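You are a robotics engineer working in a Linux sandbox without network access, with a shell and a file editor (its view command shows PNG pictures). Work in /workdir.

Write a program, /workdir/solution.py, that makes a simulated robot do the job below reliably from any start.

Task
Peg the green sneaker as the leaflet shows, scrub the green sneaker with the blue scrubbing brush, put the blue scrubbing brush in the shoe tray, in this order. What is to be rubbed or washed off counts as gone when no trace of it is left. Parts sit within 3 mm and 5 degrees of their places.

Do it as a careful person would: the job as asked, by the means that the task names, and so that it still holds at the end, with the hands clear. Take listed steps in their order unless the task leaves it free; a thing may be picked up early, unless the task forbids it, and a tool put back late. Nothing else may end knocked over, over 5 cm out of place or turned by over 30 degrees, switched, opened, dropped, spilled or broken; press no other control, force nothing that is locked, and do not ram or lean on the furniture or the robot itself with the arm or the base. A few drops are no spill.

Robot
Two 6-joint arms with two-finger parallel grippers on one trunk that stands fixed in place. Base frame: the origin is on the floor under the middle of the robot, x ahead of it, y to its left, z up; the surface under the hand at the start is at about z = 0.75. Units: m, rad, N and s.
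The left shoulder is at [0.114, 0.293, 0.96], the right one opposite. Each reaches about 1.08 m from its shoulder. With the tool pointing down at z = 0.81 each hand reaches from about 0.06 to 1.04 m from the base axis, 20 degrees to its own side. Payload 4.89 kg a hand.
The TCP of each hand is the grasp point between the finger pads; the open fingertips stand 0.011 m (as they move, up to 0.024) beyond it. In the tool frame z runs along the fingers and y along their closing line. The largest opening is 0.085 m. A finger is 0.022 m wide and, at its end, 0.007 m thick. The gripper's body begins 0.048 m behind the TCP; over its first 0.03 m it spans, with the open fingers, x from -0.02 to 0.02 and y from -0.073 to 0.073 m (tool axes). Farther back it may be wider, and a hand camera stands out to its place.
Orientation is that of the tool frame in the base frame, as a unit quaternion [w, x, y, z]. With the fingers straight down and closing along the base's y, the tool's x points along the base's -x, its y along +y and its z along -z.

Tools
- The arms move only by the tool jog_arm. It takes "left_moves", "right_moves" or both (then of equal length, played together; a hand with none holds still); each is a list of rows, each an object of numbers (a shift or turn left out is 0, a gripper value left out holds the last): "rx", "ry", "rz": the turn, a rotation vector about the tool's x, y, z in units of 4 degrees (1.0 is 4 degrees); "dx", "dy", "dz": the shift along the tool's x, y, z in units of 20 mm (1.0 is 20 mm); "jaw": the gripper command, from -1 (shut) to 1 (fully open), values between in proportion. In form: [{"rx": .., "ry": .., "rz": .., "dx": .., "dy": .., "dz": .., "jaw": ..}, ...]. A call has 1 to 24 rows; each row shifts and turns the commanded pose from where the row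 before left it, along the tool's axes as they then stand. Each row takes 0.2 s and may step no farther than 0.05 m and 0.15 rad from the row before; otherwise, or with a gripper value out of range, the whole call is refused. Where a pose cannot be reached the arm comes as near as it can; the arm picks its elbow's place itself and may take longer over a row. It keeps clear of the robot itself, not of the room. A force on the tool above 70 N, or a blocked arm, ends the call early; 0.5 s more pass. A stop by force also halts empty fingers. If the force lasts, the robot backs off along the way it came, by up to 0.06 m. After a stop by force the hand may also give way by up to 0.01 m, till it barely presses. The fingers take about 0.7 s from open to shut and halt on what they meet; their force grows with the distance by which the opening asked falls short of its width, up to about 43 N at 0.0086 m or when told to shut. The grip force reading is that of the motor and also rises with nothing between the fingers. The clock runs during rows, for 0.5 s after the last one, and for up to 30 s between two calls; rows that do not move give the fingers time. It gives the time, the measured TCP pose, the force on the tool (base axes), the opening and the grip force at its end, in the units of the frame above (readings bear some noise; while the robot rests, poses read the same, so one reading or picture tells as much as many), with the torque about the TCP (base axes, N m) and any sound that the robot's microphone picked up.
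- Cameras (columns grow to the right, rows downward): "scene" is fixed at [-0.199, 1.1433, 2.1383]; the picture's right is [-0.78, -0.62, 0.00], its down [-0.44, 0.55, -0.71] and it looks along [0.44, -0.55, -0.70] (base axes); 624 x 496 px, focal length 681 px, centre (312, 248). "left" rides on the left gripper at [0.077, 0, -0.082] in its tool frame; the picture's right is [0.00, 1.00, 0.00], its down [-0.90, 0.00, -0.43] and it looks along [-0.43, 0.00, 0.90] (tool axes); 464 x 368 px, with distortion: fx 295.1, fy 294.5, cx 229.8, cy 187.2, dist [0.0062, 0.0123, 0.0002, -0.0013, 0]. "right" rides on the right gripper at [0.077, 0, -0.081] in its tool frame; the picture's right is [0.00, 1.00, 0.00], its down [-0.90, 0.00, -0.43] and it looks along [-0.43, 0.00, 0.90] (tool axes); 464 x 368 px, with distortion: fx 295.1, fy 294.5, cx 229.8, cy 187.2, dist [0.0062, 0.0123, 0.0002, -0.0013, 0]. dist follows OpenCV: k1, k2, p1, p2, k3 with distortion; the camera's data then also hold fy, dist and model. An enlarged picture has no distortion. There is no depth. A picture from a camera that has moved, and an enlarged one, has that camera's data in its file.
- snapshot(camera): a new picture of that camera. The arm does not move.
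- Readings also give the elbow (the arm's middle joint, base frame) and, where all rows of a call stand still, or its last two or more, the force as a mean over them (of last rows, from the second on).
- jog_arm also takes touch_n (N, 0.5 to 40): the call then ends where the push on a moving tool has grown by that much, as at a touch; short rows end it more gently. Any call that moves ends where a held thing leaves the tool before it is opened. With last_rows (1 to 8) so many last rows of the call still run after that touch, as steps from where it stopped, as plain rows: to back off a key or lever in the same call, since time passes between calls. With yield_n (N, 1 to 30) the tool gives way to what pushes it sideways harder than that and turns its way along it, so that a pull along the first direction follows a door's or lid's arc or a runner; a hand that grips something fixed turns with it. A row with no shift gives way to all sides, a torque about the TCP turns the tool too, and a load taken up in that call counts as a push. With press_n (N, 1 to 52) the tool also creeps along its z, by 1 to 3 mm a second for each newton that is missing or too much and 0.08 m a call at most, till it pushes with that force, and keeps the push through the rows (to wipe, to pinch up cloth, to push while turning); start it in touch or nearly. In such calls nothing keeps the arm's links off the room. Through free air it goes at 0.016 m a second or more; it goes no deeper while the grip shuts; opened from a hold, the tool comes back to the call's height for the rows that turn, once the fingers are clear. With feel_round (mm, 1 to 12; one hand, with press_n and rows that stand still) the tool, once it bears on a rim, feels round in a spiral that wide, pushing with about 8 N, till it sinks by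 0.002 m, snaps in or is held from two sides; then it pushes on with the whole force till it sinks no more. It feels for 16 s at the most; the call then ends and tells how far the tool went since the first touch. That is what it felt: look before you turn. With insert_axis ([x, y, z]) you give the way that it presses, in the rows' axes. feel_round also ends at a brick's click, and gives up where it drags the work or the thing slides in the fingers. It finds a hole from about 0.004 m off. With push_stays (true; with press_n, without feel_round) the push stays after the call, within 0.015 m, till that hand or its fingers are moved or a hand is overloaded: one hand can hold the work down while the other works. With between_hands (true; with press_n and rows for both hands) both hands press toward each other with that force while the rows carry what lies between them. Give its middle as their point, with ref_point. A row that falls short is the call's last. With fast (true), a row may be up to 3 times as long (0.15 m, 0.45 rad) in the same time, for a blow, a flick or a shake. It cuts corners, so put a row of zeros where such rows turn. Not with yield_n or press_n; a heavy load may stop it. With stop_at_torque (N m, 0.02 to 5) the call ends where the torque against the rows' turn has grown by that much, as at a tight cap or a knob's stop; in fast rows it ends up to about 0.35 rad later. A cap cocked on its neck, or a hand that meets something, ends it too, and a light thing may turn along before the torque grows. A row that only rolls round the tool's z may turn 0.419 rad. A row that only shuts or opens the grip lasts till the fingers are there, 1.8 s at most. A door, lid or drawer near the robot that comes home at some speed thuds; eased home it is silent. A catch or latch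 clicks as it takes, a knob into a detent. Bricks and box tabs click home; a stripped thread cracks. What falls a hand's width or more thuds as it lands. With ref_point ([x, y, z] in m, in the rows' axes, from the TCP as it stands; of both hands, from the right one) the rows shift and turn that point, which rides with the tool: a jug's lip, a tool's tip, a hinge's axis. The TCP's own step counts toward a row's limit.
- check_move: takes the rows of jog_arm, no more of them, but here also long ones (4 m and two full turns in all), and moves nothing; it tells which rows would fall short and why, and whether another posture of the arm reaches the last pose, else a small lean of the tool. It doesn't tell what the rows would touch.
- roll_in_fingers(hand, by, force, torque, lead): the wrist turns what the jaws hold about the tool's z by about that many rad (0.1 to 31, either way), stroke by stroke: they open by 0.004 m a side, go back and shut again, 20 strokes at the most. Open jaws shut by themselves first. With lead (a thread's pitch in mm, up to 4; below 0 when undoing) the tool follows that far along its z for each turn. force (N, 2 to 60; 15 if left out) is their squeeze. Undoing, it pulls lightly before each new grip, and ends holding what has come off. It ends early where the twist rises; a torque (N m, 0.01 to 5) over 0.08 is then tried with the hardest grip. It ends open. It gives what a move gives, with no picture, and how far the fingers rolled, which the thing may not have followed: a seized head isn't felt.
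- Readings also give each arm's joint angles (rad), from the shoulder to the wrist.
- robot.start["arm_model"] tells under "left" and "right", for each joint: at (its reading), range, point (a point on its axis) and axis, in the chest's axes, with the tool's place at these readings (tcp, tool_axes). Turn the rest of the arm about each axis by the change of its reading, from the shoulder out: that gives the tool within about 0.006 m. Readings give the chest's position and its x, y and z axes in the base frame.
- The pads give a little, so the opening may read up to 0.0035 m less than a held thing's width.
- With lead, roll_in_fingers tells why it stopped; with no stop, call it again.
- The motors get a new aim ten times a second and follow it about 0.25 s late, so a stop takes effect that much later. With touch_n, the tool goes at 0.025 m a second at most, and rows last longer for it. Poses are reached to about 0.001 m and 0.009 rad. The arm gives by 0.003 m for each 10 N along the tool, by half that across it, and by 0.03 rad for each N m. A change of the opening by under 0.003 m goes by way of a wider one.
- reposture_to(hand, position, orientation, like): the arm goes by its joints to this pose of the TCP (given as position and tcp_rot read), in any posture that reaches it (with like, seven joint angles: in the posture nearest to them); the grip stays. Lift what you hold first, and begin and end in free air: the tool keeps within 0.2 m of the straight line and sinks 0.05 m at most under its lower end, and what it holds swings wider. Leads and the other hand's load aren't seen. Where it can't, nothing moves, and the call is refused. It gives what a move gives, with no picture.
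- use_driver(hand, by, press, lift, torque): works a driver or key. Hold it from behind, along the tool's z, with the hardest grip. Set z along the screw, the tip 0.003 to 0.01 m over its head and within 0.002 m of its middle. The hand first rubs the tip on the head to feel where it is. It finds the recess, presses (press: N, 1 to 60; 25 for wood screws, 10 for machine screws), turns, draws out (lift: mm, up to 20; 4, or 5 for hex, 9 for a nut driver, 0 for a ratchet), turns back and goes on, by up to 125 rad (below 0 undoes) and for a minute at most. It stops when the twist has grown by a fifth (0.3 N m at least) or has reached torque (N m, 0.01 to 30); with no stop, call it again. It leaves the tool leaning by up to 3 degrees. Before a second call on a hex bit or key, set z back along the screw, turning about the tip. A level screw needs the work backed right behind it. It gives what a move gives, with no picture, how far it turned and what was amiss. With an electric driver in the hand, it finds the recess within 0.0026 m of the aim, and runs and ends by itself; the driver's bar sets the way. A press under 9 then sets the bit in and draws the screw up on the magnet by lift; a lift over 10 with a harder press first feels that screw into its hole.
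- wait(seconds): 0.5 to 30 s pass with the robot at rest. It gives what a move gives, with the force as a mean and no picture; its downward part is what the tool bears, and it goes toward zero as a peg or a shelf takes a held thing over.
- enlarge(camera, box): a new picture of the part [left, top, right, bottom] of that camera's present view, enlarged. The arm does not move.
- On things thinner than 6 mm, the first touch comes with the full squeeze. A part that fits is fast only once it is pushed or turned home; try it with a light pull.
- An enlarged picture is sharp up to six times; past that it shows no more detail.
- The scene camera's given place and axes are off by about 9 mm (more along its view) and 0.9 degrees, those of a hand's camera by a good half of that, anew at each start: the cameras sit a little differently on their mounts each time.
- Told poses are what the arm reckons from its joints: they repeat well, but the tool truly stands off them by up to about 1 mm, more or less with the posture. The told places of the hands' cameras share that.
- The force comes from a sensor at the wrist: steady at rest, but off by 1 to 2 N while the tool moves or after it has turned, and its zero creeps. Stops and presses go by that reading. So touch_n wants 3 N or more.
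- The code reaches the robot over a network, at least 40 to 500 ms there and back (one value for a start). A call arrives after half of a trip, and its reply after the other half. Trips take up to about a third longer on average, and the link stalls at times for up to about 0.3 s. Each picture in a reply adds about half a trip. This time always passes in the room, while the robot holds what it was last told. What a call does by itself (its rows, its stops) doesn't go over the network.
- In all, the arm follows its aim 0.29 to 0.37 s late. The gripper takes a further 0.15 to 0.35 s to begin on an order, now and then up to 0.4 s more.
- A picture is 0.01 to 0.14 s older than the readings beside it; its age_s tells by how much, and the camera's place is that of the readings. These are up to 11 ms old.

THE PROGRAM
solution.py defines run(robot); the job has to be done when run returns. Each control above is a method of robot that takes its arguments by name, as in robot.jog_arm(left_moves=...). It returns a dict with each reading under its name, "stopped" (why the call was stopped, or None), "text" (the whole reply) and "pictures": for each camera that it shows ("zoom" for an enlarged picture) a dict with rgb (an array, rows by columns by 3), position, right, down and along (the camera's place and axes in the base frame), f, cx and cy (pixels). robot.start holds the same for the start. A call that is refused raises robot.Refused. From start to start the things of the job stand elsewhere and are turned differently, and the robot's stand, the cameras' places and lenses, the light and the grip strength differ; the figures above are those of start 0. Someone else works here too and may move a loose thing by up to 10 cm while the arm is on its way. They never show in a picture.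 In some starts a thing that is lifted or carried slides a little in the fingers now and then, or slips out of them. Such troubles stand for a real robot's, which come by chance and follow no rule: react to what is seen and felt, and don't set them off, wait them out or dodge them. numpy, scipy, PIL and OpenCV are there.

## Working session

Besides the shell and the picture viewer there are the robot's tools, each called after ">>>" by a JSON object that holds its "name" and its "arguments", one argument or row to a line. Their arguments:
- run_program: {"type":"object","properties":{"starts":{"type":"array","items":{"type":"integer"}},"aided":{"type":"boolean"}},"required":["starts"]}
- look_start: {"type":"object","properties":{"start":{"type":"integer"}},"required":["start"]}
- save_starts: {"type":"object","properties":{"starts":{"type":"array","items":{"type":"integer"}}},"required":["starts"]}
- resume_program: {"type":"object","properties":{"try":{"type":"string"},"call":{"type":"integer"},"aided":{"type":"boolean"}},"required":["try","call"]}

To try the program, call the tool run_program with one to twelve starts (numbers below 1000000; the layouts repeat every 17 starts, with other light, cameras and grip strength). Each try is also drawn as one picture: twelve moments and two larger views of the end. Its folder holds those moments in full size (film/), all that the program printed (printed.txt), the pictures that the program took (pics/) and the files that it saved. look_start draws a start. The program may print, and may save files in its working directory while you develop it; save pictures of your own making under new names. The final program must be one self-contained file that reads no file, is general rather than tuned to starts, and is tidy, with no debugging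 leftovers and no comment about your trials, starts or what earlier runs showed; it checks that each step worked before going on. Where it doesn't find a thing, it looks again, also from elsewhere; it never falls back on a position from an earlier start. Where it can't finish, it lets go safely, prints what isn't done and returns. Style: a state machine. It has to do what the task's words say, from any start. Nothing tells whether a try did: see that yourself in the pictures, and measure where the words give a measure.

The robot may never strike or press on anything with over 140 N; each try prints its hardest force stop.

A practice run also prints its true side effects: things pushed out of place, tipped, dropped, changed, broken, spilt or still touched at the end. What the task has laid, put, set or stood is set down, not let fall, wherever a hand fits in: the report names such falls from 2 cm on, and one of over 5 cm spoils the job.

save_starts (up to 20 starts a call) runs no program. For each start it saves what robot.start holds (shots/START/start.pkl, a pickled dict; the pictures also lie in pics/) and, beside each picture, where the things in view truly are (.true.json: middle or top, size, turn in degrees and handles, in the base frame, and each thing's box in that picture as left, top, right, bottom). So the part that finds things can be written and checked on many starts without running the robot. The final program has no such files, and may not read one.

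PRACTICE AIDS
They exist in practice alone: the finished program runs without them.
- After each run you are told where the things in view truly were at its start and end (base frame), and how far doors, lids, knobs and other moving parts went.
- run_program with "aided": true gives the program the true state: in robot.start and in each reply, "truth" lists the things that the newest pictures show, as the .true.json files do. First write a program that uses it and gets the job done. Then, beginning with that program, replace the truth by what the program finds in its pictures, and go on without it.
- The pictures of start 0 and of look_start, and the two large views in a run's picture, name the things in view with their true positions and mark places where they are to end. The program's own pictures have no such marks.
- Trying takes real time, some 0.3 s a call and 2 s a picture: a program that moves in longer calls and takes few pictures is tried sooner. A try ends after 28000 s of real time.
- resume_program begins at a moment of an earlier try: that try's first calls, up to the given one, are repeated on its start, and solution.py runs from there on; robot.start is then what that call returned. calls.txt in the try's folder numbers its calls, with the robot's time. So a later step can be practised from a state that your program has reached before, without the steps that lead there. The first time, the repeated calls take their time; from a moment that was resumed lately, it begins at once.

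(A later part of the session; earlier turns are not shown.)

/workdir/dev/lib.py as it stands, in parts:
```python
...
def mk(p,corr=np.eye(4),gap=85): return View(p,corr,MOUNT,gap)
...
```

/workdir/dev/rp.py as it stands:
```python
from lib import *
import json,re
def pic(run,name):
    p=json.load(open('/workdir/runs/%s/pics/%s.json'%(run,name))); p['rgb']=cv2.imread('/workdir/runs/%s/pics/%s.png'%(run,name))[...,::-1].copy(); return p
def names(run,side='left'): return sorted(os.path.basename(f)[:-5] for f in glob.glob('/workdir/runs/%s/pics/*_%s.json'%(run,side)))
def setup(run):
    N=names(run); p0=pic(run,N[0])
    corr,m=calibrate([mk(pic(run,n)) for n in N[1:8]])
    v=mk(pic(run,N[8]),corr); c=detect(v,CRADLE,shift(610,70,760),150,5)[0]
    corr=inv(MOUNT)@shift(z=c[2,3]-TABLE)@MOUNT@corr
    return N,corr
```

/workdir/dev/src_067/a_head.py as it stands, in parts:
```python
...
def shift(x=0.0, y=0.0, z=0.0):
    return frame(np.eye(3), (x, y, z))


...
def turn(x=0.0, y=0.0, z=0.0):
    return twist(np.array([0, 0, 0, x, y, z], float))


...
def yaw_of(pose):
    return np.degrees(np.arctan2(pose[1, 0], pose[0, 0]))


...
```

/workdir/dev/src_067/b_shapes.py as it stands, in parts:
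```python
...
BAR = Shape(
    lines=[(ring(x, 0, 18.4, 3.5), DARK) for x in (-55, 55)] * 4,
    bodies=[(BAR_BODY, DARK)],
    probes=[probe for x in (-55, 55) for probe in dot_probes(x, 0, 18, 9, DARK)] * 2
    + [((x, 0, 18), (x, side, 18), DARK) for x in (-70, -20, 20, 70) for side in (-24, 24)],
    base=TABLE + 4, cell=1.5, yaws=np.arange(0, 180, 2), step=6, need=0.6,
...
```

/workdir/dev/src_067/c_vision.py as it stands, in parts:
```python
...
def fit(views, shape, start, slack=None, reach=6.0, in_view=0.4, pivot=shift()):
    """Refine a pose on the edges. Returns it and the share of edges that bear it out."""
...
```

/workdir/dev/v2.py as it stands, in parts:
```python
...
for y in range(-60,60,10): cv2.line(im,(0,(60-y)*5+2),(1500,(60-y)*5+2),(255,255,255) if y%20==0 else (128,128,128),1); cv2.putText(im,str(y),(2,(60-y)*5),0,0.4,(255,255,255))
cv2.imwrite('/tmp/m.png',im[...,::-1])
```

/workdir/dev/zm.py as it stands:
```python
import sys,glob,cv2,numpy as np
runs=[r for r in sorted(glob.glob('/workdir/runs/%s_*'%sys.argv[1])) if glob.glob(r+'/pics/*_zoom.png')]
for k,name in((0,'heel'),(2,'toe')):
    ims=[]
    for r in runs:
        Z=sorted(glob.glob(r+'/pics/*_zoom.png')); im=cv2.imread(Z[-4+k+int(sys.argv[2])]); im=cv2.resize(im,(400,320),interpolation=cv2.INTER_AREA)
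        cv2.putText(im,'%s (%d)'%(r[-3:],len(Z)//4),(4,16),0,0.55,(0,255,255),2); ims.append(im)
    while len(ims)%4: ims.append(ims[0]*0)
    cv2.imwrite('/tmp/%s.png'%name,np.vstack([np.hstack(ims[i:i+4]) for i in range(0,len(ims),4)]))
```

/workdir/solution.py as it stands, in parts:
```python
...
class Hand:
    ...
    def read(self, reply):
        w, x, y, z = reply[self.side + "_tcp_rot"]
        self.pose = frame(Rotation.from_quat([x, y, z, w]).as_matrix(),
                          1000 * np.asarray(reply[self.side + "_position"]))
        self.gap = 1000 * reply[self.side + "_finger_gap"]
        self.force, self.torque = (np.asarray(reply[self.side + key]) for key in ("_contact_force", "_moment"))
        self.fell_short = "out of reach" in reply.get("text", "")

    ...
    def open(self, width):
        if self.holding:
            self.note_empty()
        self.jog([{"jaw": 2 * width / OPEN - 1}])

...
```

>>> {"name": "run_program", "arguments": {
  "starts": [159,160,161,162,163,164,165,166,167,168,169,171]
}}

```text
start 159: the program ran to its end; ended at 508 s after 291 calls; force stops 0; side effects: none; picture: runs/067_start159/film.png
truly, at the start (base frame, m): scrubbing cradle middle [0.615, -0.035, 0.779], turned -90.0 degrees; rest bar middle [0.771, 0.063, 0.763], turned 4.0 degrees; rest bar middle [0.825, 0.067, 0.763], turned 4.0 degrees; holding peg middle [0.873, 0.135, 0.802], turned -86.0 degrees; holding peg middle [0.877, 0.07, 0.802], turned -86.0 degrees; holding peg middle [0.881, 0.005, 0.802], turned -86.0 degrees; green sneaker middle [0.648, 0.303, 0.804], turned -2.0 degrees; blue scrubbing brush middle [0.559, -0.533, 0.765], turned -105.0 degrees; new stud middle [0.578, 0.473, 0.776], turned -90.0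 degrees; worn stud middle [0.593, 0.663, 0.91], turned -90.0 degrees; new stud middle [0.632, 0.473, 0.776], turned -90.0 degrees; new stud middle [0.578, 0.527, 0.776], turned -90.0 degrees; worn stud middle [0.643, 0.663, 0.91], turned -90.0 degrees; stud block middle [0.605, 0.5, 0.759], turned -90.0 degrees; new stud middle [0.632, 0.527, 0.776], turned -90.0 degrees; shoe tray middle [0.648, 0.302, 0.756], turned -92.0 degrees
truly, at the end (base frame, m): scrubbing cradle middle [0.613, -0.034, 0.779], turned -90.0 degrees; rest bar middle [0.613, -0.085, 0.763], turned 90.0 degrees; rest bar middle [0.614, 0.066, 0.763], turned 90.0 degrees; holding peg middle [0.659, -0.038, 0.801], turned 55.0 degrees; holding peg middle [0.558, -0.197, 0.8], turned 20.0 degrees; holding peg middle [0.592, 0.129, 0.8], turned -156.0 degrees; green sneaker middle [0.61, -0.034, 0.822], turned -91.0 degrees; blue scrubbing brush middle [0.643, 0.301, 0.767], turned 179.0 degrees; shoe tray top [0.647, 0.304, 0.754], turned -92.0 degrees; new stud middle [0.578, 0.473, 0.776], turned -90.0 degrees; worn stud middle [0.593, 0.663, 0.91], turned -90.0 degrees; new stud middle [0.632, 0.473, 0.776], turned -90.0 degrees; new stud middle [0.578, 0.527, 0.776], turned -90.0 degrees; worn stud middle [0.643, 0.663, 0.91], turned -90.0 degrees; stud block middle [0.605, 0.5, 0.759], turned -90.0 degrees; new stud middle [0.632, 0.527, 0.776], turned -90.0 degrees
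truly, parts that move: soap pump slides from 0 (shut) to 10 (open) mm: -0 at the start, -0 to -0 on the way, -0 at the end; white cleaner spray button slides from 0 (shut) to 4 (open) mm: -0 at the start, -0 to -0 on the way, -0 at the end
The job is done.

start 160: the program ran to its end; ended at 598 s after 291 calls; force stops 0; side effects: none; picture: runs/067_start160/film.png
truly, at the start (base frame, m): scrubbing cradle middle [0.615, 0.065, 0.779], turned -90.0 degrees; rest bar middle [0.785, 0.166, 0.763], turned 0.0 degrees; rest bar middle [0.839, 0.166, 0.763], turned 0.0 degrees; holding peg middle [0.891, 0.232, 0.802], turned -90.0 degrees; holding peg middle [0.891, 0.167, 0.802], turned -90.0 degrees; holding peg middle [0.892, 0.102, 0.802], turned -90.0 degrees; green sneaker middle [0.66, 0.396, 0.804], turned 0.0 degrees; blue scrubbing brush middle [0.584, -0.448, 0.765], turned -110.0 degrees; black-bristled shoe brush middle [0.781, -0.031, 0.768], turned -108.0 degrees; shoe tray middle [0.66, 0.395, 0.756], turned -90.0 degrees; brass wire brush middle [0.772, -0.201, 0.76], turned -83.0 degrees; new stud middle [0.578, 0.573, 0.776], turned -90.0 degrees; right red sneaker middle [0.735, -0.297, 0.801], turned -41.0 degrees; new stud middle [0.632, 0.573, 0.776], turned -90.0 degrees; black detail brush middle [0.795, -0.224, 0.76], turned -85.0 degrees; new stud middle [0.578, 0.627, 0.776], turned -90.0 degrees
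truly, at the end (base frame, m): scrubbing cradle middle [0.615, 0.065, 0.779], turned -90.0 degrees; rest bar middle [0.615, 0.014, 0.763], turned 90.0 degrees; rest bar middle [0.616, 0.164, 0.763], turned 90.0 degrees; holding peg middle [0.66, 0.06, 0.801], turned 45.0 degrees; holding peg middle [0.56, -0.099, 0.8], turned 10.0 degrees; holding peg middle [0.593, 0.227, 0.8], turned -166.0 degrees; green sneaker middle [0.612, 0.066, 0.822], turned -91.0 degrees; blue scrubbing brush middle [0.656, 0.395, 0.767], turned -180.0 degrees; shoe tray top [0.659, 0.396, 0.754], turned -90.0 degrees; black-bristled shoe brush middle [0.781, -0.031, 0.768], turned -108.0 degrees; shoe tray middle [0.659, 0.396, 0.756], turned -90.0 degrees; brass wire brush middle [0.772, -0.201, 0.76], turned -83.0 degrees; new stud middle [0.578, 0.573, 0.776], turned -90.0 degrees; right red sneaker middle [0.735, -0.297, 0.801], turned -41.0 degrees; black detail brush middle [0.795, -0.224, 0.76], turned -85.0 degrees; new stud middle [0.632, 0.573, 0.776], turned -90.0 degrees
truly, parts that move: soap pump slides from 0 (shut) to 10 (open) mm: -0 at the start, -0 to -0 on the way, -0 at the end; white cleaner spray button slides from 0 (shut) to 4 (open) mm: -0 at the start, -0 to -0 on the way, -0 at the end
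The job is done.

start 161: the program ran to its end; ended at 544 s after 302 calls; force stops 0; side effects: none; picture: runs/067_start161/film.png
truly, at the start (base frame, m): scrubbing cradle middle [0.615, 0.065, 0.779], turned -90.0 degrees; rest bar middle [0.781, 0.17, 0.763], turned 0.0 degrees; rest bar middle [0.835, 0.17, 0.763], turned 0.0 degrees; holding peg middle [0.887, 0.235, 0.802], turned -90.0 degrees; holding peg middle [0.887, 0.17, 0.802], turned -90.0 degrees; holding peg middle [0.887, 0.105, 0.802], turned -90.0 degrees; green sneaker middle [0.66, 0.396, 0.804], turned 0.0 degrees; blue scrubbing brush middle [0.589, -0.453, 0.765], turned -111.0 degrees; new stud middle [0.578, 0.573, 0.776], turned -90.0 degrees
truly, at the end (base frame, m): scrubbing cradle middle [0.614, 0.067, 0.779], turned -90.0 degrees; rest bar middle [0.613, 0.016, 0.763], turned 90.0 degrees; rest bar middle [0.613, 0.166, 0.763], turned 91.0 degrees; holding peg middle [0.659, 0.063, 0.801], turned 45.0 degrees; holding peg middle [0.559, -0.098, 0.8], turned 10.0 degrees; holding peg middle [0.591, 0.23, 0.8], turned -167.0 degrees; green sneaker middle [0.611, 0.067, 0.822], turned -91.0 degrees; blue scrubbing brush middle [0.655, 0.395, 0.767], turned -180.0 degrees; shoe tray top [0.659, 0.397, 0.754], turned -90.0 degrees; new stud middle [0.578, 0.573, 0.776], turned -90.0 degrees
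truly, parts that move: soap pump slides from 0 (shut) to 10 (open) mm: -0 at the start, -0 to -0 on the way, -0 at the end; white cleaner spray button slides from 0 (shut) to 4 (open) mm: -0 at the start, -0 to -0 on the way, -0 at the end
Setback in take_brush: the thing is no longer where it was seen
The job is done.

start 162: the program ran to its end; ended at 496 s after 293 calls; force stops 0; side effects: none; picture: runs/067_start162/film.png
truly, at the start (base frame, m): scrubbing cradle middle [0.551, 0.167, 0.779], turned -90.0 degrees; rest bar middle [0.727, 0.246, 0.763], turned -176.0 degrees; rest bar middle [0.795, 0.27, 0.763], turned 1.0 degrees; holding peg middle [0.847, 0.336, 0.802], turned -89.0 degrees; holding peg middle [0.847, 0.271, 0.802], turned -89.0 degrees; holding peg middle [0.848, 0.206, 0.802], turned -89.0 degrees; green sneaker middle [0.593, 0.52, 0.804], turned -1.0 degrees; blue scrubbing brush middle [0.539, -0.353, 0.765], turned -111.0 degrees; new stud middle [0.528, 0.673, 0.776], turned -90.0 degrees; right red sneaker middle [0.685, -0.197, 0.801], turned -41.0 degrees; black-bristled shoe brush middle [0.731, 0.069, 0.768], turned -108.0 degrees; brass wire brush middle [0.722, -0.101, 0.76], turned -83.0 degrees; shoe tray middle [0.593, 0.519, 0.756], turned -91.0 degrees; new stud middle [0.582, 0.673, 0.776], turned -90.0 degrees; new stud middle [0.528, 0.727, 0.776], turned -90.0 degrees; stud block middle [0.555, 0.7, 0.759], turned -90.0 degrees
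truly, at the end (base frame, m): scrubbing cradle middle [0.551, 0.167, 0.779], turned -90.0 degrees; rest bar middle [0.551, 0.116, 0.763], turned -90.0 degrees; rest bar middle [0.551, 0.266, 0.763], turned 90.0 degrees; holding peg middle [0.496, 0.003, 0.8], turned -3.0 degrees; holding peg middle [0.595, 0.163, 0.801], turned 42.0 degrees; holding peg middle [0.528, 0.329, 0.8], turned -172.0 degrees; green sneaker middle [0.547, 0.166, 0.822], turned -91.0 degrees; blue scrubbing brush middle [0.587, 0.52, 0.767], turned 179.0 degrees; shoe tray top [0.592, 0.521, 0.754], turned -91.0 degrees; new stud middle [0.528, 0.673, 0.776], turned -90.0 degrees; right red sneaker middle [0.685, -0.197, 0.801], turned -41.0 degrees; black-bristled shoe brush middle [0.731, 0.069, 0.768], turned -108.0 degrees; shoe tray middle [0.592, 0.521, 0.756], turned -91.0 degrees; new stud middle [0.582, 0.673, 0.776], turned -90.0 degrees; brass wire brush middle [0.722, -0.101, 0.76], turned -83.0 degrees; new stud middle [0.528, 0.727, 0.776], turned -90.0 degrees
truly, parts that move: soap pump slides from 0 (shut) to 10 (open) mm: -0 at the start, -0 to -0 on the way, -0 at the end; white cleaner spray button slides from 0 (shut) to 4 (open) mm: -0 at the start, -0 to -0 on the way, -0 at the end
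The job is done.

start 163: the program ran to its end; ended at 571 s after 322 calls; force stops 0; side effects: none; picture: runs/067_start163/film.png
truly, at the start (base frame, m): scrubbing cradle middle [0.665, 0.015, 0.779], turned -90.0 degrees; rest bar middle [0.83, 0.125, 0.763], turned 0.0 degrees; rest bar middle [0.884, 0.125, 0.763], turned 0.0 degrees; holding peg middle [0.936, 0.189, 0.802], turned -90.0 degrees; holding peg middle [0.936, 0.124, 0.802], turned -90.0 degrees; holding peg middle [0.936, 0.059, 0.802], turned -90.0 degrees; green sneaker middle [0.71, 0.346, 0.804], turned 0.0 degrees; blue scrubbing brush middle [0.615, -0.479, 0.765], turned -100.0 degrees; worn stud middle [0.643, 0.713, 0.91], turned -90.0 degrees; worn stud middle [0.693, 0.713, 0.91], turned -90.0 degrees; new stud middle [0.628, 0.523, 0.776], turned -90.0 degrees; worn stud middle [0.642, 0.769, 0.91], turned -90.0 degrees; new stud middle [0.628, 0.577, 0.776], turned -90.0 degrees; new stud middle [0.682, 0.523, 0.776], turned -90.0 degrees; worn stud middle [0.698, 0.769, 0.91], turned -90.0 degrees; new stud middle [0.682, 0.577, 0.776], turned -90.0 degrees
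truly, at the end (base frame, m): scrubbing cradle middle [0.665, 0.015, 0.779], turned -90.0 degrees; rest bar middle [0.665, -0.036, 0.763], turned 90.0 degrees; rest bar middle [0.665, 0.114, 0.763], turned 90.0 degrees; holding peg middle [0.71, 0.01, 0.801], turned 47.0 degrees; holding peg middle [0.61, -0.149, 0.8], turned 12.0 degrees; holding peg middle [0.642, 0.178, 0.8], turned -164.0 degrees; green sneaker middle [0.662, 0.015, 0.822], turned -90.0 degrees; blue scrubbing brush middle [0.697, 0.344, 0.767], turned 180.0 degrees; new stud middle [0.628, 0.523, 0.776], turned -90.0 degrees; new stud middle [0.682, 0.523, 0.776], turned -90.0 degrees; new stud middle [0.682, 0.577, 0.776], turned -90.0 degrees; stud block middle [0.655, 0.55, 0.759], turned -90.0 degrees; shoe tray middle [0.709, 0.346, 0.756], turned -90.0 degrees
truly, parts that move: soap pump slides from 0 (shut) to 10 (open) mm: -0 at the start, -0 to -0 on the way, -0 at the end; white cleaner spray button slides from 0 (shut) to 4 (open) mm: -0 at the start, -0 to -0 on the way, -0 at the end
Setback in set_bar: the left hand lost what it held
The job is done.

start 164: the program ran to its end; ended at 574 s after 313 calls; force stops 0; side effects: none; picture: runs/067_start164/film.png
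truly, at the start (base frame, m): scrubbing cradle middle [0.588, 0.075, 0.779], turned -90.0 degrees; rest bar middle [0.769, 0.173, 0.763], turned -3.0 degrees; rest bar middle [0.823, 0.17, 0.763], turned -3.0 degrees; holding peg middle [0.878, 0.231, 0.802], turned -93.0 degrees; holding peg middle [0.875, 0.167, 0.802], turned -93.0 degrees; holding peg middle [0.871, 0.102, 0.802], turned -93.0 degrees; green sneaker middle [0.652, 0.401, 0.804], turned 180.0 degrees; blue scrubbing brush middle [0.594, -0.424, 0.765], turned -86.0 degrees; new stud middle [0.578, 0.573, 0.776], turned -90.0 degrees; black-bristled shoe brush middle [0.781, -0.031, 0.768], turned -108.0 degrees; new stud middle [0.632, 0.573, 0.776], turned -90.0 degrees; shoe tray middle [0.651, 0.402, 0.756], turned 90.0 degrees; new stud middle [0.578, 0.627, 0.776], turned -90.0 degrees; stud block middle [0.605, 0.6, 0.759], turned -90.0 degrees; new stud middle [0.632, 0.627, 0.776], turned -90.0 degrees; worn stud middle [0.643, 0.763, 0.91], turned -90.0 degrees
truly, at the end (base frame, m): scrubbing cradle middle [0.588, 0.075, 0.779], turned -90.0 degrees; rest bar middle [0.588, 0.024, 0.763], turned 90.0 degrees; rest bar middle [0.587, 0.174, 0.763], turned 90.0 degrees; holding peg middle [0.632, 0.071, 0.801], turned 41.0 degrees; holding peg middle [0.533, -0.089, 0.8], turned 6.0 degrees; holding peg middle [0.565, 0.238, 0.8], turned -169.0 degrees; green sneaker middle [0.584, 0.077, 0.822], turned -91.0 degrees; blue scrubbing brush middle [0.647, 0.398, 0.767], turned 180.0 degrees; shoe tray top [0.657, 0.399, 0.754], turned 90.0 degrees; new stud middle [0.578, 0.573, 0.776], turned -90.0 degrees; black-bristled shoe brush middle [0.781, -0.031, 0.768], turned -108.0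 degrees; new stud middle [0.632, 0.573, 0.776], turned -90.0 degrees; shoe tray middle [0.657, 0.399, 0.756], turned 90.0 degrees; new stud middle [0.578, 0.627, 0.776], turned -90.0 degrees; stud block middle [0.605, 0.6, 0.759], turned -90.0 degrees; new stud middle [0.632, 0.627, 0.776], turned -90.0 degrees
truly, parts that move: soap pump slides from 0 (shut) to 10 (open) mm: -0 at the start, -0 to -0 on the way, -0 at the end; white cleaner spray button slides from 0 (shut) to 4 (open) mm: -0 at the start, -0 to -0 on the way, -0 at the end
Setback in lay_sneaker: the left hand lost what it held
The job is done.

start 165: the program ran to its end; ended at 533 s after 291 calls; force stops 0; side effects: none; picture: runs/067_start165/film.png
truly, at the start (base frame, m): scrubbing cradle middle [0.557, 0.119, 0.779], turned -88.0 degrees; rest bar middle [0.731, 0.22, 0.763], turned 0.0 degrees; rest bar middle [0.785, 0.22, 0.763], turned 0.0 degrees; holding peg middle [0.837, 0.285, 0.802], turned -90.0 degrees; holding peg middle [0.837, 0.22, 0.802], turned -90.0 degrees; holding peg middle [0.837, 0.155, 0.802], turned -90.0 degrees; green sneaker middle [0.604, 0.448, 0.804], turned 2.0 degrees; blue scrubbing brush middle [0.537, -0.401, 0.765], turned -108.0 degrees; new stud middle [0.582, 0.623, 0.776], turned -90.0 degrees; new stud middle [0.528, 0.623, 0.776], turned -90.0 degrees; new stud middle [0.582, 0.677, 0.776], turned -90.0 degrees; new stud middle [0.528, 0.677, 0.776], turned -90.0 degrees; stud block middle [0.555, 0.65, 0.759], turned -90.0 degrees; shoe tray middle [0.604, 0.447, 0.756], turned -88.0 degrees; rugby boot middle [0.57, 0.892, 0.859], turned -90.0 degrees; black-bristled shoe brush middle [0.731, 0.019,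 0.768], turned -108.0 degrees
truly, at the end (base frame, m): scrubbing cradle middle [0.557, 0.119, 0.779], turned -88.0 degrees; rest bar middle [0.558, 0.068, 0.763], turned 92.0 degrees; rest bar middle [0.554, 0.219, 0.763], turned 92.0 degrees; holding peg middle [0.602, 0.116, 0.801], turned 43.0 degrees; holding peg middle [0.508, -0.046, 0.8], turned 8.0 degrees; holding peg middle [0.529, 0.282, 0.8], turned -167.0 degrees; green sneaker middle [0.554, 0.12, 0.822], turned -89.0 degrees; blue scrubbing brush middle [0.593, 0.446, 0.767], turned -177.0 degrees; shoe tray top [0.603, 0.448, 0.754], turned -88.0 degrees; new stud middle [0.582, 0.623, 0.776], turned -90.0 degrees; new stud middle [0.528, 0.623, 0.776], turned -90.0 degrees; new stud middle [0.582, 0.677, 0.776], turned -90.0 degrees; new stud middle [0.528, 0.677, 0.776], turned -90.0 degrees; stud block middle [0.555, 0.65, 0.759], turned -90.0 degrees; shoe tray middle [0.603, 0.448, 0.756], turned -88.0 degrees; rugby boot middle [0.57, 0.892, 0.859], turned -90.0 degrees
truly, parts that move: soap pump slides from 0 (shut) to 10 (open) mm: -0 at the start, -0 to -0 on the way, -0 at the end; white cleaner spray button slides from 0 (shut) to 4 (open) mm: -0 at the start, -0 to -0 on the way, -0 at the end
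The job is done.

start 166: the program ran to its end; ended at 526 s after 306 calls; force stops 0; side effects: none; picture: runs/067_start166/film.png
truly, at the start (base frame, m): scrubbing cradle middle [0.615, 0.015, 0.779], turned -90.0 degrees; rest bar middle [0.777, 0.12, 0.763], turned -3.0 degrees; rest bar middle [0.831, 0.118, 0.763], turned -3.0 degrees; holding peg middle [0.886, 0.181, 0.802], turned -93.0 degrees; holding peg middle [0.883, 0.116, 0.802], turned -93.0 degrees; holding peg middle [0.88, 0.051, 0.802], turned -93.0 degrees; green sneaker middle [0.652, 0.368, 0.804], turned 1.0 degrees; blue scrubbing brush middle [0.573, -0.48, 0.765], turned -109.0 degrees; new stud middle [0.578, 0.523, 0.776], turned -90.0 degrees; new stud middle [0.632, 0.523, 0.776], turned -90.0 degrees; black-bristled shoe brush middle [0.781, -0.081, 0.768], turned -108.0 degrees; new stud middle [0.578, 0.577, 0.776], turned -90.0 degrees; new stud middle [0.632, 0.577, 0.776], turned -90.0 degrees; stud block middle [0.605, 0.55, 0.759], turned -90.0 degrees; shoe tray middle [0.653, 0.367, 0.756], turned -89.0 degrees; brass wire brush middle [0.772, -0.251, 0.76], turned -83.0 degrees
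truly, at the end (base frame, m): scrubbing cradle middle [0.614, 0.016, 0.779], turned -90.0 degrees; rest bar middle [0.613, -0.035, 0.763], turned 89.0 degrees; rest bar middle [0.615, 0.115, 0.763], turned 90.0 degrees; holding peg middle [0.659, 0.011, 0.801], turned 46.0 degrees; holding peg middle [0.558, -0.148, 0.8], turned 11.0 degrees; holding peg middle [0.592, 0.179, 0.8], turned -166.0 degrees; green sneaker middle [0.61, 0.016, 0.822], turned -91.0 degrees; blue scrubbing brush middle [0.65, 0.368, 0.767], turned -179.0 degrees; shoe tray top [0.652, 0.368, 0.754], turned -89.0 degrees; new stud middle [0.578, 0.523, 0.776], turned -90.0 degrees; new stud middle [0.632, 0.523, 0.776], turned -90.0 degrees; black-bristled shoe brush middle [0.781, -0.081, 0.768], turned -108.0 degrees; new stud middle [0.578, 0.577, 0.776], turned -90.0 degrees; new stud middle [0.632, 0.577, 0.776], turned -90.0 degrees; stud block middle [0.605, 0.55, 0.759], turned -90.0 degrees; shoe tray middle [0.652, 0.368, 0.756], turned -89.0 degrees
truly, parts that move: soap pump slides from 0 (shut) to 10 (open) mm: -0 at the start, -0 to -0 on the way, -0 at the end; white cleaner spray button slides from 0 (shut) to 4 (open) mm: -0 at the start, -0 to -0 on the way, -0 at the end
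The job is done.

start 167: the program ran to its end; ended at 667 s after 336 calls; force stops 0; side effects: none; picture: runs/067_start167/film.png
truly, at the start (base frame, m): scrubbing cradle middle [0.592, 0.016, 0.779], turned -90.0 degrees; rest bar middle [0.754, 0.121, 0.763], turned -1.0 degrees; rest bar middle [0.808, 0.12, 0.763], turned -1.0 degrees; holding peg middle [0.86, 0.184, 0.802], turned -91.0 degrees; holding peg middle [0.86, 0.119, 0.802], turned -91.0 degrees; holding peg middle [0.859, 0.054, 0.802], turned -91.0 degrees; green sneaker middle [0.655, 0.354, 0.804], turned -2.0 degrees; blue scrubbing brush middle [0.589, -0.503, 0.765], turned -111.0 degrees; worn stud middle [0.593, 0.713, 0.91], turned -90.0 degrees; worn stud middle [0.643, 0.713, 0.91], turned -90.0 degrees; worn stud middle [0.592, 0.769, 0.91], turned -90.0 degrees; worn stud middle [0.648, 0.769, 0.91], turned -90.0 degrees; new stud middle [0.578, 0.523, 0.776], turned -90.0 degrees; new stud middle [0.578, 0.577, 0.776], turned -90.0 degrees; new stud middle [0.632, 0.523, 0.776], turned -90.0 degrees; new stud middle [0.632, 0.577, 0.776], turned -90.0 degrees
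truly, at the end (base frame, m): scrubbing cradle middle [0.592, 0.016, 0.779], turned -90.0 degrees; rest bar middle [0.591, -0.035, 0.763], turned 90.0 degrees; holding peg middle [0.637, 0.011, 0.801], turned 51.0 degrees; holding peg middle [0.536, -0.148, 0.8], turned 10.0 degrees; holding peg middle [0.57, 0.179, 0.8], turned -164.0 degrees; green sneaker middle [0.588, 0.017, 0.822], turned -91.0 degrees; blue scrubbing brush middle [0.656, 0.352, 0.767], turned 178.0 degrees; shoe tray top [0.654, 0.356, 0.754], turned -92.0 degrees; new stud middle [0.578, 0.523, 0.776], turned -90.0 degrees; new stud middle [0.578, 0.577, 0.776], turned -90.0 degrees; rugby boot middle [0.619, 0.792, 0.859], turned -90.0 degrees; stud block middle [0.605, 0.55, 0.759], turned -90.0 degrees; shoe tray middle [0.654, 0.356, 0.756], turned -92.0 degrees; iron boot jack middle [0.62, 0.81, 0.82], turned -90.0 degrees; black polish lid middle [0.81, 0.76, 0.764], turned -80.0 degrees
truly, parts that move: soap pump slides from 0 (shut) to 10 (open) mm: -0 at the start, -0 to -0 on the way, -0 at the end; white cleaner spray button slides from 0 (shut) to 4 (open) mm: -0 at the start, -0 to -0 on the way, -0 at the end
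Setback in set_bar: the left hand lost what it held
The job is done.

start 168: the program ran to its end; ended at 551 s after 289 calls; force stops 0; side effects: none; picture: runs/067_start168/film.png
truly, at the start (base frame, m): scrubbing cradle middle [0.665, 0.165, 0.779], turned -90.0 degrees; rest bar middle [0.83, 0.272, 0.763], turned -3.0 degrees; rest bar middle [0.884, 0.27, 0.763], turned -3.0 degrees; holding peg middle [0.939, 0.333, 0.802], turned -93.0 degrees; holding peg middle [0.936, 0.268, 0.802], turned -93.0 degrees; holding peg middle [0.933, 0.203, 0.802], turned -93.0 degrees; green sneaker middle [0.71, 0.504, 0.804], turned 0.0 degrees; blue scrubbing brush middle [0.569, -0.286, 0.765], turned 91.0 degrees; worn stud middle [0.643, 0.863, 0.91], turned -90.0 degrees; worn stud middle [0.693, 0.863, 0.91], turned -90.0 degrees; new stud middle [0.628, 0.673, 0.776], turned -90.0 degrees; worn stud middle [0.642, 0.919, 0.91], turned -90.0 degrees; new stud middle [0.628, 0.727, 0.776], turned -90.0 degrees; new stud middle [0.682, 0.673, 0.776], turned -90.0 degrees; new stud middle [0.682, 0.727, 0.776], turned -90.0 degrees
truly, at the end (base frame, m): scrubbing cradle middle [0.665, 0.165, 0.779], turned -90.0 degrees; rest bar middle [0.665, 0.114, 0.763], turned 90.0 degrees; rest bar middle [0.665, 0.264, 0.763], turned 90.0 degrees; holding peg middle [0.643, 0.328, 0.8], turned 174.0 degrees; holding peg middle [0.71, 0.16, 0.801], turned 39.0 degrees; holding peg middle [0.61, 0.001, 0.8], turned 4.0 degrees; green sneaker middle [0.663, 0.166, 0.822], turned -91.0 degrees; blue scrubbing brush middle [0.709, 0.502, 0.767], turned -179.0 degrees; shoe tray top [0.71, 0.505, 0.754], turned -90.0 degrees; worn stud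 middle [0.643, 0.863, 0.91], turned -90.0 degrees; worn stud middle [0.693, 0.863, 0.91], turned -90.0 degrees; new stud middle [0.628, 0.673, 0.776], turned -90.0 degrees; worn stud middle [0.642, 0.919, 0.91], turned -90.0 degrees; new stud middle [0.628, 0.727, 0.776], turned -90.0 degrees; new stud middle [0.682, 0.673, 0.776], turned -90.0 degrees; new stud middle [0.682, 0.727, 0.776], turned -90.0 degrees
truly, parts that move: soap pump slides from 0 (shut) to 10 (open) mm: -0 at the start, -0 to -0 on the way, -0 at the end; white cleaner spray button slides from 0 (shut) to 4 (open) mm: -0 at the start, -0 to -0 on the way, -0 at the end
The job is done.

start 169: the program ran to its end; ended at 752 s after 379 calls; force stops 0; side effects: none; picture: runs/067_start169/film.png
truly, at the start (base frame, m): scrubbing cradle middle [0.614, 0.117, 0.779], turned -90.0 degrees; rest bar middle [0.765, 0.22, 0.763], turned -1.0 degrees; rest bar middle [0.819, 0.219, 0.763], turned -1.0 degrees; holding peg middle [0.871, 0.284, 0.802], turned -91.0 degrees; holding peg middle [0.871, 0.219, 0.802], turned -91.0 degrees; holding peg middle [0.87, 0.154, 0.802], turned -91.0 degrees; green sneaker middle [0.653, 0.453, 0.804], turned -2.0 degrees; blue scrubbing brush middle [0.571, -0.398, 0.765], turned -109.0 degrees; new stud middle [0.578, 0.623, 0.776], turned -90.0 degrees; shoe tray middle [0.653, 0.452, 0.756], turned -92.0 degrees; new stud middle [0.632, 0.623, 0.776], turned -90.0 degrees; new stud middle [0.578, 0.677, 0.776], turned -90.0 degrees; stud block middle [0.605, 0.65, 0.759], turned -90.0 degrees; new stud middle [0.632, 0.677, 0.776], turned -90.0 degrees
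truly, at the end (base frame, m): scrubbing cradle middle [0.614, 0.117, 0.779], turned -90.0 degrees; rest bar middle [0.613, 0.066, 0.763], turned 89.0 degrees; rest bar middle [0.614, 0.217, 0.763], turned 90.0 degrees; holding peg middle [0.659, 0.113, 0.801], turned 46.0 degrees; holding peg middle [0.559, -0.046, 0.8], turned 5.0 degrees; holding peg middle [0.592, 0.28, 0.8], turned -170.0 degrees; green sneaker middle [0.611, 0.117, 0.822], turned -91.0 degrees; blue scrubbing brush middle [0.65, 0.452, 0.767], turned 179.0 degrees; shoe tray top [0.65, 0.455, 0.754], turned -92.0 degrees; new stud middle [0.578, 0.623, 0.776], turned -90.0 degrees; shoe tray middle [0.65, 0.455, 0.756], turned -92.0 degrees; new stud middle [0.632, 0.623, 0.776], turned -90.0 degrees; stud block middle [0.605, 0.65, 0.759], turned -90.0 degrees
truly, parts that move: soap pump slides from 0 (shut) to 10 (open) mm: -0 at the start, -0 to -0 on the way, -0 at the end; white cleaner spray button slides from 0 (shut) to 4 (open) mm: -0 at the start, -0 to -0 on the way, -0 at the end
Setback in set_bar: the left hand lost what it held
Setback in set_bar: the left hand lost what it held
The job is done.

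start 171: the program ran to its end; ended at 582 s after 303 calls; force stops 0; side effects: none; picture: runs/067_start171/film.png
truly, at the start (base frame, m): scrubbing cradle middle [0.597, 0.117, 0.779], turned -90.0 degrees; rest bar middle [0.781, 0.22, 0.763], turned 0.0 degrees; rest bar middle [0.835, 0.22, 0.763], turned 0.0 degrees; holding peg middle [0.887, 0.285, 0.802], turned -90.0 degrees; holding peg middle [0.887, 0.22, 0.802], turned -90.0 degrees; holding peg middle [0.887, 0.155, 0.802], turned -90.0 degrees; green sneaker middle [0.652, 0.47, 0.804], turned 0.0 degrees; blue scrubbing brush middle [0.565, -0.399, 0.765], turned -123.0 degrees; shoe tray middle [0.652, 0.469, 0.756], turned -90.0 degrees; new stud middle [0.578, 0.623, 0.776], turned -90.0 degrees; new stud middle [0.632, 0.623, 0.776], turned -90.0 degrees; new stud middle [0.578, 0.677, 0.776], turned -90.0 degrees; stud block middle [0.605, 0.65, 0.759], turned -90.0 degrees; new stud middle [0.632, 0.677, 0.776], turned -90.0 degrees
truly, at the end (base frame, m): scrubbing cradle middle [0.597, 0.117, 0.779], turned -90.0 degrees; rest bar middle [0.597, 0.066, 0.763], turned 90.0 degrees; rest bar middle [0.596, 0.216, 0.763], turned 90.0 degrees; holding peg middle [0.642, 0.113, 0.801], turned 41.0 degrees; holding peg middle [0.543, -0.047, 0.8], turned 6.0 degrees; holding peg middle [0.573, 0.28, 0.8], turned -168.0 degrees; green sneaker middle [0.594, 0.117, 0.822], turned -90.0 degrees; blue scrubbing brush middle [0.636, 0.47, 0.767], turned -179.0 degrees; shoe tray top [0.651, 0.471, 0.754], turned -90.0 degrees; shoe tray middle [0.651, 0.471, 0.756], turned -90.0 degrees; new stud middle [0.578, 0.623, 0.776], turned -90.0 degrees; new stud middle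 [0.632, 0.623, 0.776], turned -90.0 degrees; new stud middle [0.578, 0.677, 0.776], turned -90.0 degrees; stud block middle [0.605, 0.65, 0.759], turned -90.0 degrees; new stud middle [0.632, 0.677, 0.776], turned -90.0 degrees
truly, parts that move: soap pump slides from 0 (shut) to 10 (open) mm: -0 at the start, -0 to -0 on the way, -0 at the end; white cleaner spray button slides from 0 (shut) to 4 (open) mm: -0 at the start, -0 to -0 on the way, -0 at the end
The job is done.
```

```bash
cd /workdir/dev; python zm.py 067 0; cp /tmp/heel.png /tmp/heel0.png; python zm.py 067 1; cat > t3.py <<'E'
from rp import *
import re
ims=[]
for run in sorted(r for r in os.listdir('/workdir/runs') if r.startswith('067')):
    N=names(run); im=pic(run,N[-1])['rgb'][...,::-1].copy(); im=cv2.resize(im,(400,317))
    cv2.putText(im,run[-3:],(4,16),0,0.55,(0,255,255),2); ims.append(im)
cv2.imwrite('/tmp/m.png',np.vstack([np.hstack(ims[i:i+4]) for i in range(0,12,4)]))
run='067_start167'; N,corr=setup(run); v=mk(pic(run,N[-1]),corr,gap=60); C=shift(592,16,750)@turn(z=-90)
for x in (51,-100):
    p,q=fit([v],BAR,C@shift(x,0,4)@turn(z=90),in_view=0.1); print(x,p[:3,3],round(yaw_of(p),1),round(q,2))
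for n in N[9:30]:
    v=mk(pic(run,n),corr,gap=44); r=[fit([v],BAR,C@shift(x,0,4)@turn(z=90)) for x in (51,-100)]
    if min(q for _,q in r)>0.6: print(n,[(p[:3,3].round(1),round(yaw_of(p),1),round(q,2)) for p,q in r])
E
python t3.py
```

```text
51 [593.34 -32.76 753.61] -2.7 0.6
-100 [593.24 116.56 753.99] -0.2 0.13
087_left [(array([591.5, -35.6, 753.8]), np.float64(0.1), np.float64(0.84)), (array([600.5, 117.2, 763.2]), np.float64(-2.8), np.float64(0.99))]
089_left [(array([591.5, -36.3, 752.7]), np.float64(0.0), np.float64(0.81)), (array([600.1, 115.8, 763.6]), np.float64(-2.7), np.float64(0.86))]
094_left [(array([590.8, -37.5, 753. ]), np.float64(0.2), np.float64(0.97)), (array([599.1, 112.1, 762.4]), np.float64(-2.5), np.float64(0.87))]
129_left [(array([591.6, -35.8, 752.7]), np.float64(0.0), np.float64(0.88)), (array([592.3, 115.6, 752.6]), np.float64(-0.3), np.float64(0.95))]
```

View /tmp/m.png

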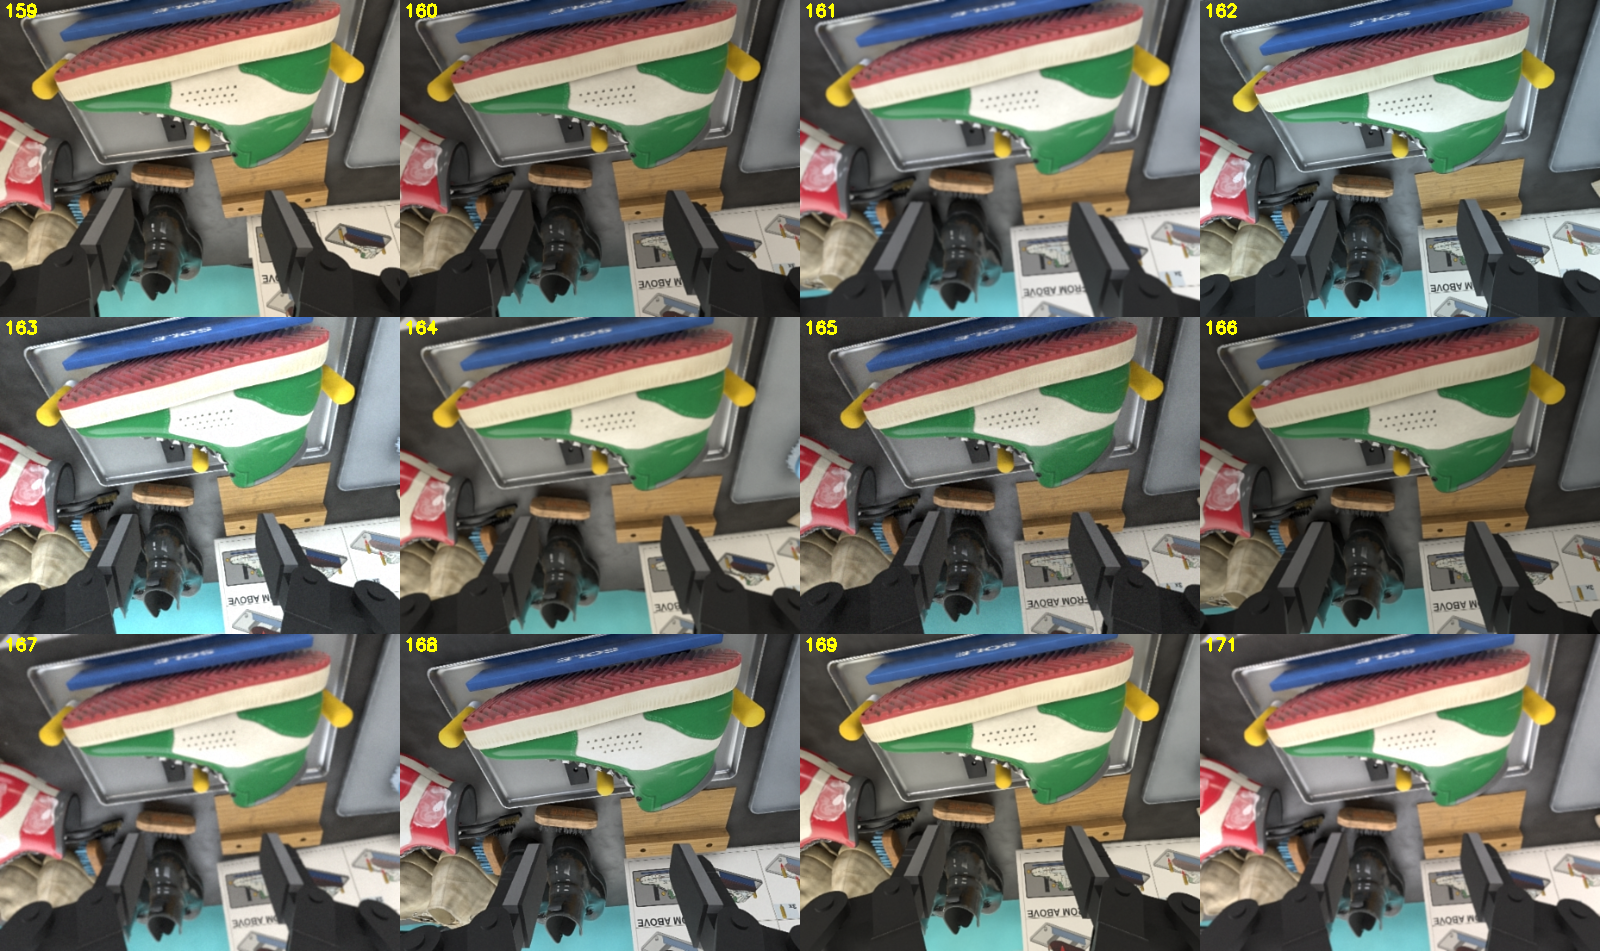

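View /tmp/heel0.png

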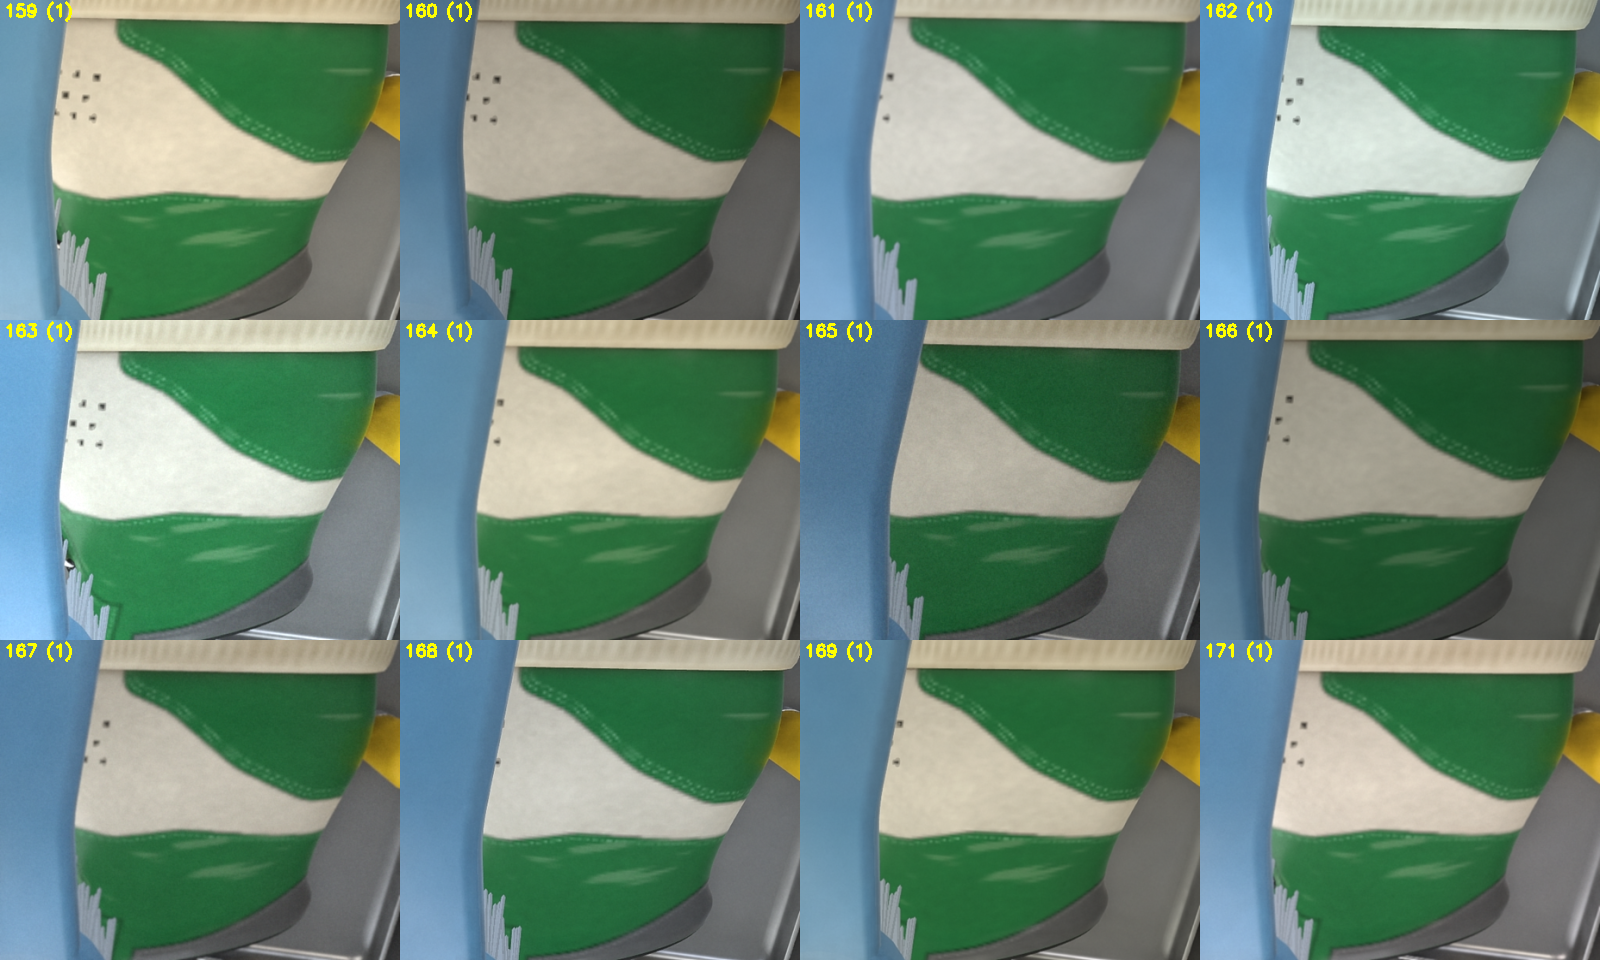

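View /tmp/toe.png

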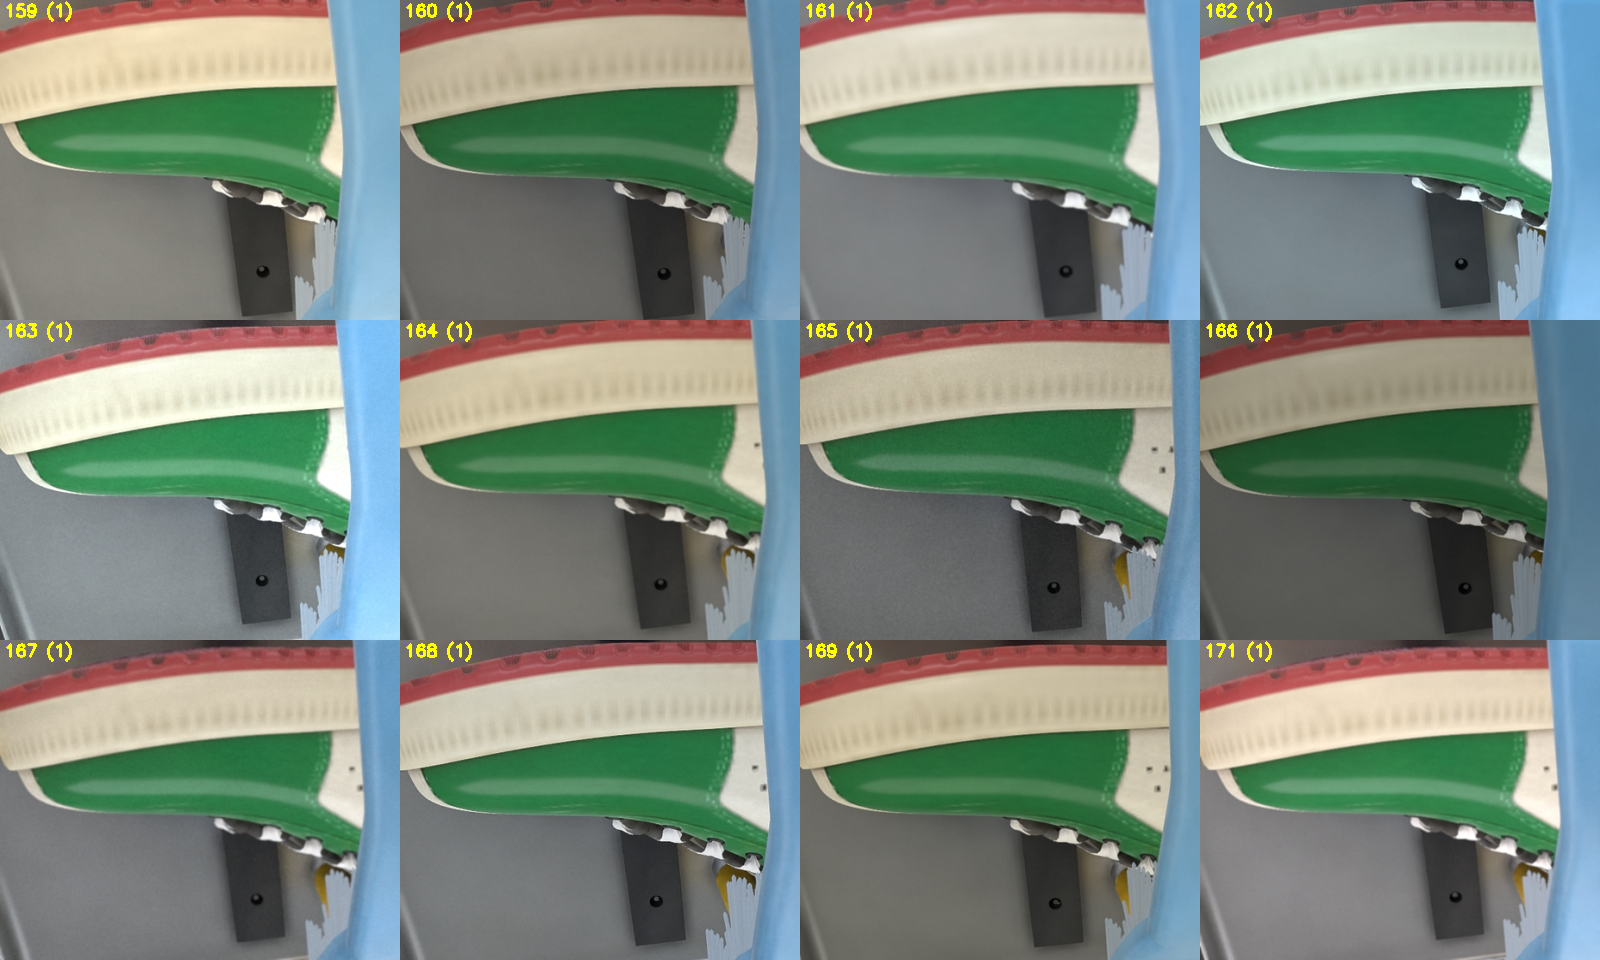

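```bash
cd /workdir; cmp solution.py runs/067_start171/solution.py && echo "identical to the version that ran"; grep -nE "pickle|truth|open\(['\"]|imread|imwrite|_log|FORCED|TODO|debug|start [0-9]+|trial" solution.py; grep -n "print(" solution.py; python -c "import ast;ast.parse(open('solution.py').read());print('parses')"
```

```text
identical to the version that ran
1365:                print(f"Setback in {state}: {trouble}")
1376:        print("Not done: " + "; ".join(self.undone) if self.undone else "The job is done.")
parses
```

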